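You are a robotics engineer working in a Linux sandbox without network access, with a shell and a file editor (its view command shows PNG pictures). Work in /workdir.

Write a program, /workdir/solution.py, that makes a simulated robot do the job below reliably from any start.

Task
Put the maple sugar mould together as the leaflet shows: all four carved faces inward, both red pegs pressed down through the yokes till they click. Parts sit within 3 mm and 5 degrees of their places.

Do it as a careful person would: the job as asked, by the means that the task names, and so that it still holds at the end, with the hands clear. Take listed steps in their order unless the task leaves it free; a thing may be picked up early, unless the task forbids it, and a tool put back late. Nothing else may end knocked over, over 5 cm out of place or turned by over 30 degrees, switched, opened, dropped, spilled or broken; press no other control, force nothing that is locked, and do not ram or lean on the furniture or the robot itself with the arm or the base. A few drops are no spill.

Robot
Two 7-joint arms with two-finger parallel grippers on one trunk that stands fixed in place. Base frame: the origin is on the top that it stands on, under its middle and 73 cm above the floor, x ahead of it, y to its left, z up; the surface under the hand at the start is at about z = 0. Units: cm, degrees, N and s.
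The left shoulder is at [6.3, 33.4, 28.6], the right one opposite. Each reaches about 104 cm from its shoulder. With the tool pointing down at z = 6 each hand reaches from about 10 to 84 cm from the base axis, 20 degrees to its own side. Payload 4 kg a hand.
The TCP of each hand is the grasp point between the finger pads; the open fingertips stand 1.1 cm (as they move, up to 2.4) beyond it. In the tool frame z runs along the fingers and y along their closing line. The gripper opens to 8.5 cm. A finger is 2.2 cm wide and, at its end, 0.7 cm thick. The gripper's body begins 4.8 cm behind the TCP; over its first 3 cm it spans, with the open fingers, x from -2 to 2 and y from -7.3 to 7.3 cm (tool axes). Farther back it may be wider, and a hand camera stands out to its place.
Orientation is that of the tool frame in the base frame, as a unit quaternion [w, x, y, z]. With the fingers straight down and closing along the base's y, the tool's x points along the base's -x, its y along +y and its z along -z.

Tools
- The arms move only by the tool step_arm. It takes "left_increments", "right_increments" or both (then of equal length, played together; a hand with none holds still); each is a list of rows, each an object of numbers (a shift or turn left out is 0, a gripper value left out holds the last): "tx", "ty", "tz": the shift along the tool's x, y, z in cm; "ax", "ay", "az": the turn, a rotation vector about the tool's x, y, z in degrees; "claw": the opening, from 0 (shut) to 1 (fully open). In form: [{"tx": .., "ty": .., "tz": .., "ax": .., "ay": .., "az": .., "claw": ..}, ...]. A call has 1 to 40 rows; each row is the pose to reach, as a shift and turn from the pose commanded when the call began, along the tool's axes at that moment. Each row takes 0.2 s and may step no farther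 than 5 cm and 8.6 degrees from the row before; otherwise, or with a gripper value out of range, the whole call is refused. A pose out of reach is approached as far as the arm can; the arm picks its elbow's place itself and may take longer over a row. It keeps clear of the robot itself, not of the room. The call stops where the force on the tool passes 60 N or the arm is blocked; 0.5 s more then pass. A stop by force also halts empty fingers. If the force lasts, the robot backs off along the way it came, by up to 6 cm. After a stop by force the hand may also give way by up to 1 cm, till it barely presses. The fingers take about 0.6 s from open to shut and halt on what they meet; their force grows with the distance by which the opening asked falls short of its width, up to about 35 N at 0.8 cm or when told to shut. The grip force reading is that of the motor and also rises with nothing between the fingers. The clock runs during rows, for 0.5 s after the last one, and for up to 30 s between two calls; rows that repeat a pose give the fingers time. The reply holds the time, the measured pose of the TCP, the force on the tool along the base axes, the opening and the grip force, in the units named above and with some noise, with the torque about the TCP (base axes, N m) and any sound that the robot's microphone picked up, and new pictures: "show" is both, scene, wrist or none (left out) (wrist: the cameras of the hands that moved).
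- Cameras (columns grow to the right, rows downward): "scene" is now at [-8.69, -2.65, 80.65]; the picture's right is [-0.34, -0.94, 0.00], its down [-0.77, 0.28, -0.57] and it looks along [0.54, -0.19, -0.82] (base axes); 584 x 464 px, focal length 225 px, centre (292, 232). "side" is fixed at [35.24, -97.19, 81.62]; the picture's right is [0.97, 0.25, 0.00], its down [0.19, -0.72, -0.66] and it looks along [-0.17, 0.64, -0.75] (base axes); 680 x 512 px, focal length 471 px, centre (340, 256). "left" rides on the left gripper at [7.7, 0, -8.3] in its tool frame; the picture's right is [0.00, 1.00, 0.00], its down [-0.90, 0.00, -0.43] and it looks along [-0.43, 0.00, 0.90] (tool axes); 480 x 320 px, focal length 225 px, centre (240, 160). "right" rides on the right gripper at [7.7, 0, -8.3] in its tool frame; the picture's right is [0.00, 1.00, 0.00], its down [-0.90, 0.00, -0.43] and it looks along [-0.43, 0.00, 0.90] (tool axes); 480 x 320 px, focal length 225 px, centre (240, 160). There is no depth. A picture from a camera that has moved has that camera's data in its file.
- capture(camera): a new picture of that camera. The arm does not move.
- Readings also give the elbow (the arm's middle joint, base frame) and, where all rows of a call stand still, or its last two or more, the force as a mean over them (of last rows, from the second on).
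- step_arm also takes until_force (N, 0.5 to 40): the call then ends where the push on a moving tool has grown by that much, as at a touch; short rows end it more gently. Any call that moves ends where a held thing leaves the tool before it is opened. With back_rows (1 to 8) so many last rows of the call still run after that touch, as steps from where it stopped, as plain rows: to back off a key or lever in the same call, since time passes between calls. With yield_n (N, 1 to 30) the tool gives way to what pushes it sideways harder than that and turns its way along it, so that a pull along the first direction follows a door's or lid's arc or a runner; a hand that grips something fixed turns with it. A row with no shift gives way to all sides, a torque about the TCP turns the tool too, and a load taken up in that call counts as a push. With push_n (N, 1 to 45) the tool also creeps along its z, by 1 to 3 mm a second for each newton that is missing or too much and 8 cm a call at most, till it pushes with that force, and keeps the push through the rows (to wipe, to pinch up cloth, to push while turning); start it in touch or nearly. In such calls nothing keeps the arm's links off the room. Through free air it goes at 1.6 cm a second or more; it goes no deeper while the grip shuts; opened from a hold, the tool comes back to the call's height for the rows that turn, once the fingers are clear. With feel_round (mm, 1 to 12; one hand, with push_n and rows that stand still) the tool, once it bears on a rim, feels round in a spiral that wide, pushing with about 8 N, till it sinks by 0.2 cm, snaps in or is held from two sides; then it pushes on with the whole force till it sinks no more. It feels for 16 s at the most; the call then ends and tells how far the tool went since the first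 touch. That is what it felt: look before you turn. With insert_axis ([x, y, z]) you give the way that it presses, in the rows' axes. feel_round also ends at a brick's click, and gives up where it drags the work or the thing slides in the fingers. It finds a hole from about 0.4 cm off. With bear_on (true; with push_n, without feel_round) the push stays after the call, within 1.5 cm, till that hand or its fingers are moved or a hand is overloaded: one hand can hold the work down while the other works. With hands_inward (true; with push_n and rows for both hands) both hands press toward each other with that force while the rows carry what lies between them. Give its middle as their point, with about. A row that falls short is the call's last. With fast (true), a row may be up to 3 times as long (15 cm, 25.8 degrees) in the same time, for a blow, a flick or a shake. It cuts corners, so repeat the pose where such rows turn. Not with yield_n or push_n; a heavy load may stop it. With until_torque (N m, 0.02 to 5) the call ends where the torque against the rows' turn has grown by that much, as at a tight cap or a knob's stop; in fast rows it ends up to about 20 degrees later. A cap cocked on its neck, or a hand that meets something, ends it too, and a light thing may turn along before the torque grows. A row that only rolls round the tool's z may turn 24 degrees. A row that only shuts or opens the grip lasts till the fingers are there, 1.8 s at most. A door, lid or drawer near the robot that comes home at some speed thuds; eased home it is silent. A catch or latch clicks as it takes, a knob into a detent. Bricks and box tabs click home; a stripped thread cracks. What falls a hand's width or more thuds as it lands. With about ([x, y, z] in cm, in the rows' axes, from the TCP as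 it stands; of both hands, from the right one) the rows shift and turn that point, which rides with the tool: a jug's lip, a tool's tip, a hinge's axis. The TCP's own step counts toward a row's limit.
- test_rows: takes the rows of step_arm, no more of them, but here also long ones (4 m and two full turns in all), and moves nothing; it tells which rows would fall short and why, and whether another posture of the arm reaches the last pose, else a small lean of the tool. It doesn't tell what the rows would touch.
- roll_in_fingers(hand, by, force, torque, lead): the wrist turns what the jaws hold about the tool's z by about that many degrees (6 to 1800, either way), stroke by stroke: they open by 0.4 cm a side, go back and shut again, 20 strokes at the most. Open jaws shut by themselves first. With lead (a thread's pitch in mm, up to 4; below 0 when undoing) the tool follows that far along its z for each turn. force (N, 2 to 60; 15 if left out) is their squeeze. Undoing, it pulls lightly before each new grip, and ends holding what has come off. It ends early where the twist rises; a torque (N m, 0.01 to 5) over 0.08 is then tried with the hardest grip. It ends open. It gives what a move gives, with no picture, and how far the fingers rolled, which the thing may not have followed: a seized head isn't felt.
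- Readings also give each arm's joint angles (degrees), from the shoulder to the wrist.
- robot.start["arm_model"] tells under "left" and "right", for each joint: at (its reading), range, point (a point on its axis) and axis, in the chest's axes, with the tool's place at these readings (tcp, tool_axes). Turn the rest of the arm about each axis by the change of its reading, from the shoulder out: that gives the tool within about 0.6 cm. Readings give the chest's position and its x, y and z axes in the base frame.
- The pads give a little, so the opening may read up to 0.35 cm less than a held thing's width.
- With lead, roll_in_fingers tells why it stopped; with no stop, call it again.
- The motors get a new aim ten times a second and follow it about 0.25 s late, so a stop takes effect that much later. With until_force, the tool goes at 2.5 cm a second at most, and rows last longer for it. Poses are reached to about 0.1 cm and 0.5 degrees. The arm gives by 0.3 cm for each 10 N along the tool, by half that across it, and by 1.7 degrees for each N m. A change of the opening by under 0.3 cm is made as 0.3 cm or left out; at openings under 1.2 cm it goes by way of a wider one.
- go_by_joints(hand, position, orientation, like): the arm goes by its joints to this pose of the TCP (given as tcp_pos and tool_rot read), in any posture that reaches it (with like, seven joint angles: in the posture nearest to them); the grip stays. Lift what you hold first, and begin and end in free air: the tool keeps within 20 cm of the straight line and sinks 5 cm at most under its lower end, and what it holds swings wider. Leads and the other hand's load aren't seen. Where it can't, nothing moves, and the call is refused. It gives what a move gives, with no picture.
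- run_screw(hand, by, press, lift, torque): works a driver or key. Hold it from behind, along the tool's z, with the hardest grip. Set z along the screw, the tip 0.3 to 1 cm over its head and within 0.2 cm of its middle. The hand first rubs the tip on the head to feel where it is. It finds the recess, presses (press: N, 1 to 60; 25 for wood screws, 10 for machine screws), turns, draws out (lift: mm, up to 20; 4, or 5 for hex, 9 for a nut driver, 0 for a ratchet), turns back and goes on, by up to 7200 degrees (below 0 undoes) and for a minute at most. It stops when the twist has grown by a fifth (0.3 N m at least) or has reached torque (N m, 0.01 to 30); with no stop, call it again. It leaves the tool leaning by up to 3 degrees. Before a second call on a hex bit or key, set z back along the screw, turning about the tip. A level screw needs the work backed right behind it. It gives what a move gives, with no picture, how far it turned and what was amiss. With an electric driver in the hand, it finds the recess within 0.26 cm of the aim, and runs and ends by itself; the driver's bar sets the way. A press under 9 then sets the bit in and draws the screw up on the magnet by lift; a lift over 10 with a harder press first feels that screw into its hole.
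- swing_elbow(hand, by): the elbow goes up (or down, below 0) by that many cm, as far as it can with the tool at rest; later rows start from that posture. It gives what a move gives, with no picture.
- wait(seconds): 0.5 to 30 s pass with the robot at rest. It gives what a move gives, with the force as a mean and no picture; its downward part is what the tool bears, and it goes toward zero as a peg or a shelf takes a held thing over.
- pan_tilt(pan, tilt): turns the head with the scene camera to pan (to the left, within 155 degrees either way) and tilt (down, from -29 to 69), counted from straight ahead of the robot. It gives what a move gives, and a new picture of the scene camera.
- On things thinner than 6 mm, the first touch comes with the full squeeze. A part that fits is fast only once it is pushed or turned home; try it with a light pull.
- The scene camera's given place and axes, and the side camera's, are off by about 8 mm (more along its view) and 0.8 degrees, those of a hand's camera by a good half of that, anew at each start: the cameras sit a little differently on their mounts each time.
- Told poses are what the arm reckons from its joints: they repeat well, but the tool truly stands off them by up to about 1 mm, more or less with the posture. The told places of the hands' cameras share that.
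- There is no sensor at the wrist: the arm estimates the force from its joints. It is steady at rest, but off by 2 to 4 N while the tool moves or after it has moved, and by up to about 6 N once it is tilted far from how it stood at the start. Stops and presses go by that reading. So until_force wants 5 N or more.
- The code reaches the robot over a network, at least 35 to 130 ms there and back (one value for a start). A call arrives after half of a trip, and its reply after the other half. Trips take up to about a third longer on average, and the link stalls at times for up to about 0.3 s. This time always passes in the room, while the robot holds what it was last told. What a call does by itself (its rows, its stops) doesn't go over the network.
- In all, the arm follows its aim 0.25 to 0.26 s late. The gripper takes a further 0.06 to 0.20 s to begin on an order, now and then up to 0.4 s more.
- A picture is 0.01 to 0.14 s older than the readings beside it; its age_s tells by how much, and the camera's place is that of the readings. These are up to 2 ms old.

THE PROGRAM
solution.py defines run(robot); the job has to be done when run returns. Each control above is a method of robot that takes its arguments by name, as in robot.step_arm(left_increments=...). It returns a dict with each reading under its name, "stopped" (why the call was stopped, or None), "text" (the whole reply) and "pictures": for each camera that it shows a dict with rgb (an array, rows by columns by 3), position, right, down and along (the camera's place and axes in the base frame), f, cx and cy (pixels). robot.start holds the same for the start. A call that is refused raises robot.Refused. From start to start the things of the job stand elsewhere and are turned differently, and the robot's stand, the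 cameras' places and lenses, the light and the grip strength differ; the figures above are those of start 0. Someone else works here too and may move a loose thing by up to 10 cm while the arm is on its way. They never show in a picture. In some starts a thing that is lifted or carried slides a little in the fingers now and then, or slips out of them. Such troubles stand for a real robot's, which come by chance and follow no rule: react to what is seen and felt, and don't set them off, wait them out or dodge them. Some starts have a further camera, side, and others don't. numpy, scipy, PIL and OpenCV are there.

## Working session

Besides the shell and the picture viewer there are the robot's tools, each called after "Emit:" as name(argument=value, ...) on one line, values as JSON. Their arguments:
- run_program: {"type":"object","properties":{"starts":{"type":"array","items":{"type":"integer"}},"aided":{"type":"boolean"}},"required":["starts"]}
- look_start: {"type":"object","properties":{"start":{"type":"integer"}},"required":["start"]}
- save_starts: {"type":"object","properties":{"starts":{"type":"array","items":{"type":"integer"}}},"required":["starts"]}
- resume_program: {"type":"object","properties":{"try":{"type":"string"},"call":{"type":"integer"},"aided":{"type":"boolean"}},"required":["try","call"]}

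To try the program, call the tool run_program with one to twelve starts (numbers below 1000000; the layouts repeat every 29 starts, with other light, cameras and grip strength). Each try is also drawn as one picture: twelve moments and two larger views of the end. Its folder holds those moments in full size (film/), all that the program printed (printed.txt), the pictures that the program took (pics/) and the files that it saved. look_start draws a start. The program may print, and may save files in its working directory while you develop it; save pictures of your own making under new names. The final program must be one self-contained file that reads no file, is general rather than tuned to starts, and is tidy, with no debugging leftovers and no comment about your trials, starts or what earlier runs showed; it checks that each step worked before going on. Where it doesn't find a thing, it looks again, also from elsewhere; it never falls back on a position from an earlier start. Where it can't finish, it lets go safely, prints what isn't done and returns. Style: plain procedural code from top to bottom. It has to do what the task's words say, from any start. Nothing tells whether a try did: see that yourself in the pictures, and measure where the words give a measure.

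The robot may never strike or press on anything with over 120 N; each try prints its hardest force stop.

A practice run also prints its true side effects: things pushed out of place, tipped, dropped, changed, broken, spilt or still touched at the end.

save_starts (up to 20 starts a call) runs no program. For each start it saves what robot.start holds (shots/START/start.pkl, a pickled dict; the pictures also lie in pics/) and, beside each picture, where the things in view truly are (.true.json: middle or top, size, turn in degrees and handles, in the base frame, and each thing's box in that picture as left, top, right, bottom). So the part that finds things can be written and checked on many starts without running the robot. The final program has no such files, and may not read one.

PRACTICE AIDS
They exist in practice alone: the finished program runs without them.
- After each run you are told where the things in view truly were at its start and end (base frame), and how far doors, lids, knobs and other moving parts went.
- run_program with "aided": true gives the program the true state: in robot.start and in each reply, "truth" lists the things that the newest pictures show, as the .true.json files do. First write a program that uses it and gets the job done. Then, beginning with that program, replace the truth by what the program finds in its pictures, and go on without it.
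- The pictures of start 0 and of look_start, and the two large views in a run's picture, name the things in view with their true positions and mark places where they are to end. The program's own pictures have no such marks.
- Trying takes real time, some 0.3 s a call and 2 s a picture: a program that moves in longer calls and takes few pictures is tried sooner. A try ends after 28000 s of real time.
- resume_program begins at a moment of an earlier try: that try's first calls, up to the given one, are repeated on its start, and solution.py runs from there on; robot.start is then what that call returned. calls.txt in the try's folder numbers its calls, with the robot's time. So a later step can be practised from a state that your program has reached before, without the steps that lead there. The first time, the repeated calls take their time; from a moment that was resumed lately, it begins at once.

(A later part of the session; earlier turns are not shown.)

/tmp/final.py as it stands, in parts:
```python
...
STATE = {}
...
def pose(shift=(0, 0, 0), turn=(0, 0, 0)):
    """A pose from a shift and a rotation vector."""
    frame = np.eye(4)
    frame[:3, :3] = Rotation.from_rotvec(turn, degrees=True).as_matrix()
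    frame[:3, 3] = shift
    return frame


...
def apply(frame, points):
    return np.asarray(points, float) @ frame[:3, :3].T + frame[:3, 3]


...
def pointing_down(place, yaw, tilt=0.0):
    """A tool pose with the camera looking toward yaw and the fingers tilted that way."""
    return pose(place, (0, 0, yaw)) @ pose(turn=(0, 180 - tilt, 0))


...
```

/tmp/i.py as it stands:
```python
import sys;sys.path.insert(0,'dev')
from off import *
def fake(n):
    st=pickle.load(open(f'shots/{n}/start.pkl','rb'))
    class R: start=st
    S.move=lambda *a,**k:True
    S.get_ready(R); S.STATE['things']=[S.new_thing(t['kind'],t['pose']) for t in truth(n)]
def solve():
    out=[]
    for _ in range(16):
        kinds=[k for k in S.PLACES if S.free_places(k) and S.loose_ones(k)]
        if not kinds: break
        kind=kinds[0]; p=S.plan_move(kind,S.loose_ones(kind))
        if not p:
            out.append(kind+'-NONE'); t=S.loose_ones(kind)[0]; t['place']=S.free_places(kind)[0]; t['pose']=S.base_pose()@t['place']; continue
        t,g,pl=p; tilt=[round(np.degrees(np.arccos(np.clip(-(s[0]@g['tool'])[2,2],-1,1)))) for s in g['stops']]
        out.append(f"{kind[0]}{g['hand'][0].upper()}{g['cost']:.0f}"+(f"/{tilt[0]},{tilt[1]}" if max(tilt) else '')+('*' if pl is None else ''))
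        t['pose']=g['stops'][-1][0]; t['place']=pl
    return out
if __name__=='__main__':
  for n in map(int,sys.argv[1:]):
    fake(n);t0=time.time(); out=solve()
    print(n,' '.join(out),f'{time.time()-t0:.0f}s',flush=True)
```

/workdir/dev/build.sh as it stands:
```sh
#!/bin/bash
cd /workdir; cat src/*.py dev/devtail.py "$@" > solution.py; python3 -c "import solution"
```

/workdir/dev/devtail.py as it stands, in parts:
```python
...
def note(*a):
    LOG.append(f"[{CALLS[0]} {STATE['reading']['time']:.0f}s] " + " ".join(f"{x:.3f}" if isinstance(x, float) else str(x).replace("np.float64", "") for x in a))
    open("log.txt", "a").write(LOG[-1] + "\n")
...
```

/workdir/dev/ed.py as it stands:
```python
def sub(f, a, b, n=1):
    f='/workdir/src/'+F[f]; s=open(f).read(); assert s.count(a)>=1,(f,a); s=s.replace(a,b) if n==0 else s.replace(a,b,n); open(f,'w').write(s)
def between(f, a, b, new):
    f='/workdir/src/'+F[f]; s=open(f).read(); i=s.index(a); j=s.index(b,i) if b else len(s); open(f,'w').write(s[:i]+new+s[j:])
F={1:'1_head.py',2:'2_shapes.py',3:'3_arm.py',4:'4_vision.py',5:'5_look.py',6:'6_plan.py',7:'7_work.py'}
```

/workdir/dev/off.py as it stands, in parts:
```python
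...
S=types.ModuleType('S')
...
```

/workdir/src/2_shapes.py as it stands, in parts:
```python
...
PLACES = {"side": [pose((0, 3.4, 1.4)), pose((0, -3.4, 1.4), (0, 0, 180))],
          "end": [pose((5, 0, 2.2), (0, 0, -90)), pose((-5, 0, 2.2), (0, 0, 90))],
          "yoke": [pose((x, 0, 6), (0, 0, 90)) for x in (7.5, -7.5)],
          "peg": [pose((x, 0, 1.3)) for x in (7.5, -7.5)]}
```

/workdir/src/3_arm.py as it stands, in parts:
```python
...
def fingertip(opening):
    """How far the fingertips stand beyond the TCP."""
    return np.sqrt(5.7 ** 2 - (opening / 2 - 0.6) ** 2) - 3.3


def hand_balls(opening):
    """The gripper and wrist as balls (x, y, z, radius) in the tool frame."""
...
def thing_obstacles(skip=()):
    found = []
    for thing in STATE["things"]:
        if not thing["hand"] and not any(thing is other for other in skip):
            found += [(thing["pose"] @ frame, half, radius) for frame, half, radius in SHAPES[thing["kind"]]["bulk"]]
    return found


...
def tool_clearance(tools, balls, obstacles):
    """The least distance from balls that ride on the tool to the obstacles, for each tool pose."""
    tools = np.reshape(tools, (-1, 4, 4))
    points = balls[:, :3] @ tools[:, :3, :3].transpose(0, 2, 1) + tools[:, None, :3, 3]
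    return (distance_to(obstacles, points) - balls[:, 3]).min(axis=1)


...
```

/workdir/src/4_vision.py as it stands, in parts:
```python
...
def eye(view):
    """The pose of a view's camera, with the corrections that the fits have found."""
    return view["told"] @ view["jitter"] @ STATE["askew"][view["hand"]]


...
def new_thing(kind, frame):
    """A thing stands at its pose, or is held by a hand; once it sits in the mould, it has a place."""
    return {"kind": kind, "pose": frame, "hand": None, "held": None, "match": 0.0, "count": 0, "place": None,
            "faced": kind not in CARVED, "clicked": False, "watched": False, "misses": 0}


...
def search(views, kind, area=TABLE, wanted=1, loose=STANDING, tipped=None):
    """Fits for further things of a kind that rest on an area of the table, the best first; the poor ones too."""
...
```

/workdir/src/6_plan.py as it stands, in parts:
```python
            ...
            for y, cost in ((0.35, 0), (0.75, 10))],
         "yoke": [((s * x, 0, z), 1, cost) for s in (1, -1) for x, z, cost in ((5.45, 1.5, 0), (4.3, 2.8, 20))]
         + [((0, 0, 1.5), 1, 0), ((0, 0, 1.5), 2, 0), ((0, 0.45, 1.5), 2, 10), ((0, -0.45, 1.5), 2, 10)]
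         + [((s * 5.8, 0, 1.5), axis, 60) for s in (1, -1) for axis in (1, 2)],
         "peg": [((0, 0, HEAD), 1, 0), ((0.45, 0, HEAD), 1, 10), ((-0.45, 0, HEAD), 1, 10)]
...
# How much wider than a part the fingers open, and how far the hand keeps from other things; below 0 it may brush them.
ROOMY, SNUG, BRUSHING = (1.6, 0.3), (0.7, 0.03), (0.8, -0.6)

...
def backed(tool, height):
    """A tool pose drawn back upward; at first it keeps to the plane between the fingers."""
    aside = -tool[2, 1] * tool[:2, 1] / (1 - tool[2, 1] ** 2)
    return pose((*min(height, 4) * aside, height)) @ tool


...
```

View /workdir/runs/025_start217/film.png

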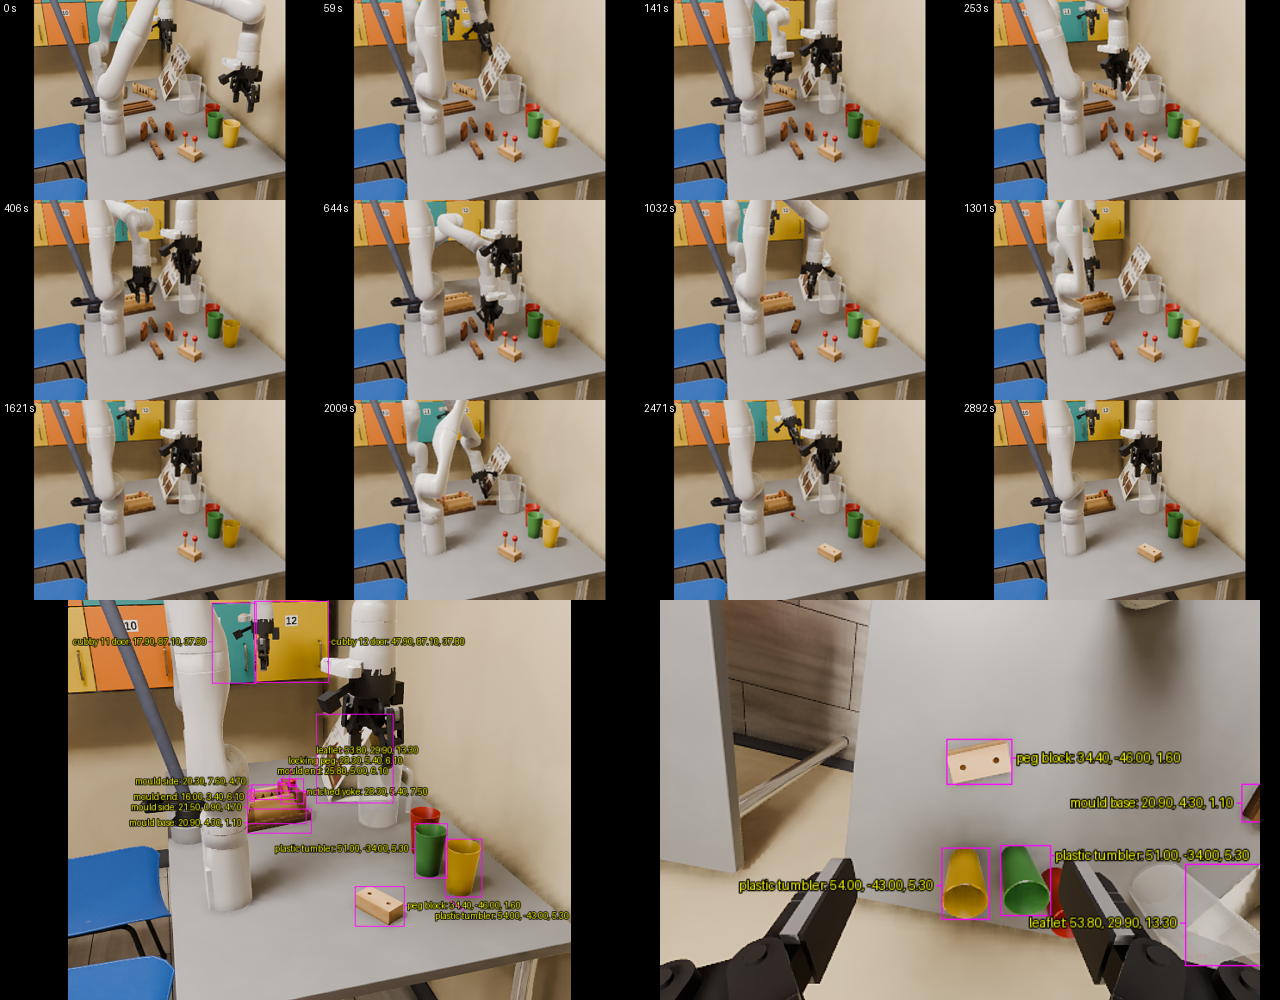

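```bash
cd /workdir; export OMP_NUM_THREADS=1; grep "^\[2[3-7][0-9] " runs/025_start216/log.txt | cut -c1-190 | head -40; python3 dev/see.py runs/025_start216 259 260 -s 1.6
```

```text
[230 619s] refit yoke [   3.732  -25.83    -0.       0.013   -0.026 -179.134] 0.909 181.000
[230 619s] around [('yoke', (0.9), 180)]
[232 623s] refit yoke [   3.784  -25.817    0.       0.011   -0.026 -179.248] 0.959 178.300
[234 625s] refit yoke [   3.822  -25.811    0.001    0.011   -0.026 -179.274] 0.935 179.000
[235 627s] picked [-0.064  0.014 -0.033 -0.019  0.053  0.102] 2.000
[243 673s] watch 31 105.893
[248 690s] held [ 0.131  0.019 -0.082 -0.01   0.188 -0.094] 0.665 0.665 298.800 1
[248 690s] mould [((0.79), 317), ((0.93), 414), ((0.87), 298), ((0.73), 150), ((0.77), 186), ((0.82), 361), ((0.77), 298)] [ 0.11   0.015 -0.056 -0.01   0.155 -0.074]
[248 690s] miss [-0.122  0.057 -3.948  0.124  0.271 -0.396]
[251 695s] held [ 0.11  -0.002 -0.054  0.003  0.126 -0.022] 0.762 0.762 258.000 1
[251 695s] mould [((0.56), 299), ((0.89), 310), ((0.8), 182), ((0.57), 129), ((0.76), 167), ((0.85), 263), ((0.84), 258)] [ 0.084 -0.001 -0.029  0.003  0.077 -0.02 ]
[251 695s] miss [ 0.018 -0.051 -0.621 -0.165 -0.206  0.285]
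[254 698s] held [ 0.097  0.001 -0.041 -0.009  0.113 -0.002] 0.763 0.763 253.800 1
[254 698s] mould [((0.67), 295), ((0.9), 283), ((0.83), 170), ((0.63), 129), ((0.75), 161), ((0.86), 244), ((0.82), 265)] [ 0.056  0.002 -0.01  -0.008  0.066  0.007]
[254 698s] miss [ 0.031  0.002 -0.364  0.087  0.253 -0.167]
[255 701s] last [-0.022  0.022 -0.04  -0.175 -0.1    0.03 ]
[256 704s] STOP step_arm stopped in row 11 (left hand): the force on the tool changed by as much as was asked; the commanded pose now lies on the
[257 712s] felt -0.730 [ 0.5 -3.2 -0.8]
[258 713s] STOP step_arm stopped in row 4 (left hand): the force on the tool changed by as much as was asked; the commanded pose now lies on the 
[260 713s] held [ 0.131 -0.007 -0.088 -0.002  0.008  0.002] 0.764 0.764 235.200 1
[260 713s] mould [((0.57), 283), ((0.94), 247), ((0.91), 161), ((0.66), 129), ((0.77), 151), ((0.87), 215), ((0.82), 241)] [ 0.08  -0.007 -0.055 -0.002  0.004  0.002]
[260 713s] down 0 [ 0.02  -0.003  0.816 -0.046  0.413  0.161] 0.857 [ 0.9 -2.1 -0.2]
[263 716s] held [ 0.108 -0.005 -0.039 -0.004 -0.189 -0.016] 0.721 0.721 262.100 1
[263 716s] mould [((0.61), 256), ((0.89), 314), ((0.83), 188), ((0.63), 129), ((0.71), 178), ((0.86), 280), ((0.76), 278)] [ 0.078 -0.003 -0.014 -0.004 -0.223 -0.004]
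[263 716s] miss [ 0.004  0.006 -0.936 -0.316 -0.368 -0.24 ]
[266 719s] held [ 0.117 -0.002 -0.053 -0.009 -0.139  0.002] 0.749 0.749 251.800 1
[266 719s] mould [((0.62), 294), ((0.9), 282), ((0.83), 169), ((0.66), 129), ((0.75), 160), ((0.87), 246), ((0.82), 254)] [ 0.078 -0.002 -0.024 -0.008 -0.152  0.007]
[266 719s] miss [-0.035 -0.007 -0.336 -0.114  0.164 -0.302]
[267 723s] last [-0.016  0.021  0.041 -0.128  0.233  0.277]
[268 725s] STOP step_arm stopped in row 10 (left hand): the force on the tool changed by as much as was asked; the commanded pose now lies on the
[269 733s] felt -0.690 [-0.4 -0.3  0. ]
[270 735s] STOP step_arm stopped in row 4 (left hand): the force on the tool changed by as much as was asked; the commanded pose now lies on the 
[272 735s] held [ 0.14  -0.008 -0.069 -0.006 -0.408 -0.007] 0.753 0.753 236.200 1
[272 735s] mould [((0.53), 242), ((0.93), 249), ((0.9), 158), ((0.7), 129), ((0.76), 150), ((0.88), 221), ((0.8), 237)] [ 0.071 -0.008 -0.025 -0.005 -0.398  0.   ]
[272 735s] down 1 [0.042 0.027 0.798 0.005 0.253 0.043] 0.823 [-0.5 -0.9  0.8]
[275 738s] held [ 0.129 -0.003 -0.047  0.    -0.488 -0.026] 0.724 0.724 259.100 1
[275 738s] mould [((0.63), 255), ((0.89), 314), ((0.84), 183), ((0.6), 129), ((0.74), 170), ((0.85), 278), ((0.74), 272)] [ 0.079 -0.003 -0.007  0.001 -0.512 -0.017]
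[275 738s] miss [-0.024 -0.061 -0.765 -0.433 -0.072 -0.023]
[278 742s] held [ 0.128 -0.    -0.053 -0.003 -0.441 -0.009] 0.745 0.745 253.800 1
[278 742s] mould [((0.47), 250), ((0.9), 284), ((0.83), 167), ((0.66), 128), ((0.73), 161), ((0.83), 248), ((0.8), 256)] [ 0.062 -0.001 -0.01  -0.002 -0.439 -0.004]
```

View /tmp/a.png

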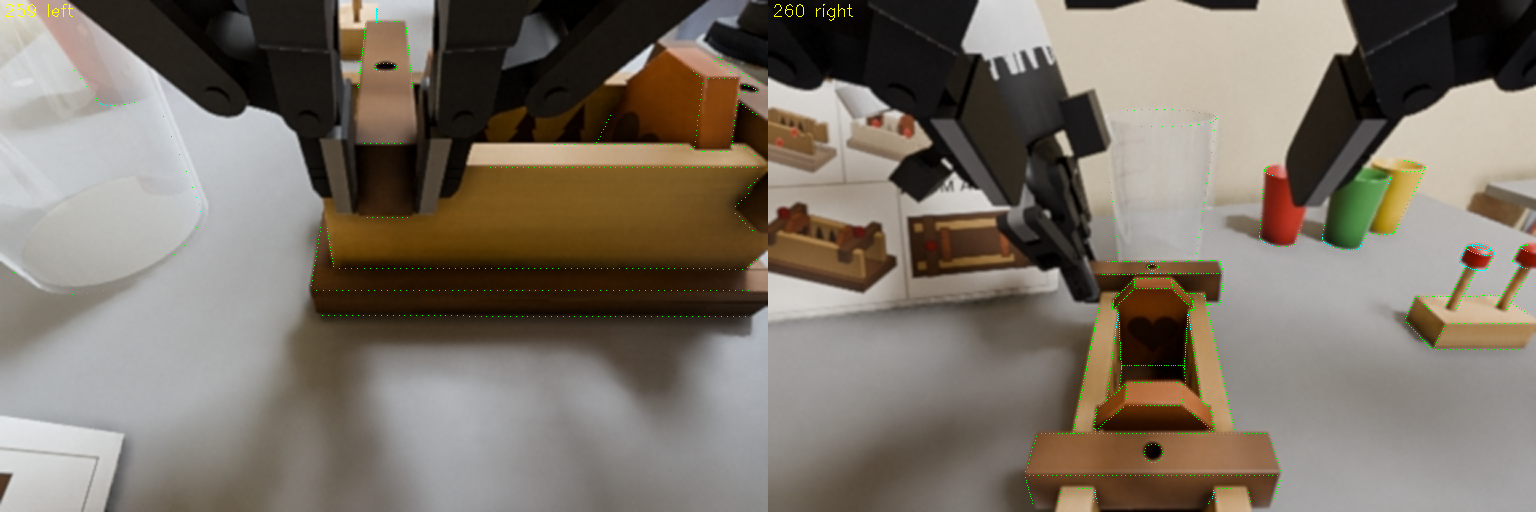

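```bash
cd /workdir; export OMP_NUM_THREADS=1; cat > /tmp/q7.py <<'E'
import glob,re,collections,sys
sys.path.insert(0,'/workdir/dev')
from off import *
D=collections.defaultdict(list)
for f in sorted(glob.glob('runs/01[4-9]*/log.txt')+glob.glob('runs/02*/log.txt')):
    cur=None
    for l in open(f):
        m=re.search(r'plan (\w+) (\w+) (\S+) \[(.*?)\] (mould|stage)',l)
        if m:
            cur=None
            if m[5]=='mould':
                t=np.array(m[4].split(),float); T=S.pose(t[:3],t[3:]); pad=S.apply(T,(0,0,S.fingertip({'yoke':2,'side':1.5,'end':1.4,'peg':2}[m[1]])-0.7))
                s=1 if pad[0]>=-0.3 else -1
                tilt=np.degrees(np.arctan2(s*T[0,2],-T[2,2]))
                if abs(pad[0])<0.3: tilt=abs(tilt)
                cur=[None,f.split('/')[1]]
                D[(m[1],round(abs(pad[0])*4)/4,round(pad[2]*2)/2,int(round(tilt/15)*15))].append(cur)
        m=re.search(r'\] down (\d+)',l)
        if m and cur: cur[0]=int(m[1])
for k in sorted(D):
    v=[c[0] for c in D[k] if c[0] is not None]
    if v: print(k,len(v),'first',sum(x==0 for x in v),[(c[0],c[1][:3]+c[1][9:]) for c in D[k] if c[0] and c[0]>1])
E
python3 /tmp/q7.py | sed 's/np.float64//g'
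```

```text
('end', 0.0, 4.0, 0) 3 first 3 []
('end', 0.0, 5.5, 0) 92 first 90 []
('end', 0.0, 5.5, 15) 28 first 28 []
('end', 0.0, 5.5, 30) 23 first 23 []
('end', 0.0, 5.5, 45) 7 first 7 []
('end', 0.25, 6.0, 15) 1 first 1 []
('peg', 0.0, 8.5, 0) 83 first 77 [(7, '01719')]
('peg', 0.0, 8.5, 15) 10 first 9 []
('peg', 0.0, 8.5, 30) 1 first 0 []
('peg', 0.0, 8.5, 45) 1 first 1 []
('peg', 0.0, 8.5, 60) 4 first 2 [(8, '01624')]
('peg', 0.5, 8.5, -60) 10 first 9 []
('peg', 0.5, 8.5, -45) 11 first 9 [(2, '01719')]
('peg', 0.5, 8.5, -30) 3 first 3 []
('peg', 0.5, 8.5, -15) 1 first 1 []
('peg', 0.5, 8.5, 0) 6 first 6 []
('peg', 0.5, 8.5, 15) 2 first 2 []
('side', 0.0, 4.5, 0) 72 first 63 [(12, '018102'), (12, '018102'), (12, '018102'), (12, '018102'), (12, '018102')]
('side', 0.0, 4.5, 15) 31 first 29 [(2, '018110')]
('side', 0.0, 4.5, 30) 22 first 16 [(12, '018102'), (12, '018102'), (12, '018103'), (2, '018106'), (3, '019121'), (2, '019123')]
('side', 0.0, 4.5, 45) 6 first 6 []
('side', 0.25, 4.5, 30) 2 first 0 [(12, '018102'), (12, '018102')]
('side', 2.5, 4.5, -30) 4 first 2 [(2, '0152')]
('side', 2.5, 4.5, -15) 8 first 8 []
('side', 2.5, 4.5, 0) 28 first 27 []
('side', 8.25, 4.5, -60) 1 first 1 []
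('side', 8.25, 4.5, 0) 4 first 3 [(12, '018103')]
('yoke', 4.25, 3.0, -45) 3 first 1 [(2, '01613'), (2, '01627')]
('yoke', 4.25, 3.0, -30) 2 first 2 []
('yoke', 4.25, 3.0, -15) 2 first 0 []
('yoke', 4.25, 3.0, 0) 1 first 1 []
('yoke', 5.25, 1.5, 15) 1 first 1 []
('yoke', 5.5, 1.5, -60) 8 first 7 []
('yoke', 5.5, 1.5, -45) 4 first 3 []
('yoke', 5.5, 1.5, -30) 1 first 1 []
('yoke', 5.5, 1.5, -15) 10 first 5 [(4, '018100'), (12, '025216')]
('yoke', 5.5, 1.5, 0) 110 first 90 [(12, '0152'), (12, '01520'), (12, '018110'), (2, '019118')]
('yoke', 5.5, 1.5, 15) 2 first 2 []
('yoke', 5.75, 1.5, -15) 2 first 1 []
('yoke', 5.75, 1.5, 0) 4 first 4 []
```

```bash
cd /workdir; export OMP_NUM_THREADS=1; cat > /tmp/q8.py <<'E'
import sys; sys.path.insert(0,'/workdir/dev')
from off import *
S.STATE['things']=[S.new_thing('base',np.eye(4))]+[S.new_thing(k,p) for k in('side','end') for p in S.PLACES[k]]
near=S.thing_obstacles()
for x,z in ((5.45,1.5),(5.65,1.5),(5.8,1.5),(4.3,2.8)):
  out=[]
  for angle in range(-60,61,15):
    r=[]
    for flip in (0,180):
        tool=S.PLACES['yoke'][0]@S.pose((x,0,z))@S.pose(turn=(0,angle,0))@S.pointing_down((0,0,S.fingertip(2)-.7),flip)
        line=[S.backed(tool,6.5*s) for s in np.linspace(0,1,9)**2]
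        r.append(S.tool_clearance(line,S.hand_balls(2.7),near).min())
    out.append(f'{angle}:{r[0]:.2f}/{r[1]:.2f}')
  print(x,z,' '.join(out))
E
python3 /tmp/q8.py
```

```text
5.45 1.5 -60:-1.35/-1.35 -45:-1.04/-1.04 -30:-0.12/-0.12 -15:0.12/0.12 0:0.20/0.20 15:0.07/0.07 30:0.02/0.02 45:0.05/0.05 60:0.21/0.21
5.65 1.5 -60:-1.35/-1.35 -45:-0.84/-0.84 -30:0.08/0.08 -15:0.23/0.23 0:0.40/0.40 15:0.27/0.27 30:0.22/0.22 45:0.25/0.25 60:0.39/0.39
5.8 1.5 -60:-1.35/-1.35 -45:-0.79/-0.79 -30:0.23/0.23 -15:0.37/0.37 0:0.55/0.55 15:0.42/0.42 30:0.37/0.37 45:0.40/0.40 60:0.54/0.54
4.3 2.8 -60:-0.99/-0.99 -45:-0.16/-0.16 -30:-0.33/-0.33 -15:-0.13/-0.13 0:0.10/0.10 15:0.14/0.14 30:0.22/0.22 45:0.33/0.33 60:0.12/0.12
```

```bash
cd /workdir/dev; export OMP_NUM_THREADS=1; python3 - <<'E'
from ed import *
sub(6,'''         "yoke": [((s * x, 0, z), 1, cost) for s in (1, -1) for x, z, cost in ((5.45, 1.5, 0), (4.3, 2.8, 20))]
''','''         "yoke": [((s * x, 0, z), 1, cost) for s in (1, -1)
                  for x, z, cost in ((5.45, 1.5, 0), (5.65, 1.5, 15), (4.3, 2.8, 20))]
''')
sub(6,'(0.7, 0.03)','(0.7, 0.08)')
E
cd ..; (python3 dev/i.py 1 3 9 10 13 0 2 > /tmp/i1.txt 2>&1 &) ; python3 dev/i.py 14 23 25 26 27 6 16 > /tmp/i2.txt 2>&1; sleep 30; cat /tmp/i1.txt /tmp/i2.txt
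```

```text
1 [-41.  66.] sL23 sR45/15,15 eL42/15,15 eL82/30,30 yL23 yR79/15,15 pR3 pR3 44s
3 [-57.  41.] sL0 sL3 eR42/15,15 eL116/45,45 yR31 yR78/15,15 pR16 pR74/15,15 44s
9 [-67.  38.] sL5 sL30 eL43/15,15 eR61/15,15 yR24 yR75/15,15 pR3 pR95/15,15 44s
10 [-49.  61.] sL34 sR68/30,30 eL7 eL86/30,30 yL23 yR80/15,15 pR3 pR3 51s
13 [-44.  60.] sL0 sR60/15,15 eL0 eL61/15,15 yR30 yL84/15,15 pR3 pL6 48s
0 [-68.  41.] sL0 sR3 eR62/15,15 eL71/30,30 yL23 yR23 pR3 pR49/15,15 55s
2 [-42.  58.] sR55/15,15 sR80 eL0 eR113/45,45 yL23 yL23 pL3 pR14 49s
14 [-51.  52.] sR0 sR65/15,15 eL0 eL15 yL23 yL78 pR3 pR3 48s
23 [-38.  60.] sL4 sR47/15,15 eL0 eL40/15,15 yL23 yR30 pR3 pR3 48s
25 [-38.  62.] sL49/15,15 sR85/15,15 eL0 eL0 yL23 yR126/30,30 pR3 pR3 49s
26 [-38.  69.] sL40/15,15 sL44/15,15 eR0 eR4 yR34 yR83/15,15 pL3 pR52/15,15 52s
27 [-62.  38.] sL0 sL28 eR62/30,30 eL141/45,45 yL36 yR122/45,45 pR51/15,15 pR92/30,30 42s
6 [-38.  73.] sL71/15,15 sL42/15,15* sR0 eR0 eR41/15,15 yL23 yR25 pR3 pR9 67s
16 [-38.  69.] sR132/45,45 sL18* sR30 eL68/15,15 eR83/30,30 yR23 yL51 pR3 pR46 54s
```

```bash
cd /workdir; dev/build.sh; python3 dev/final.py
```

```text
unused top set()
2159 lines
```

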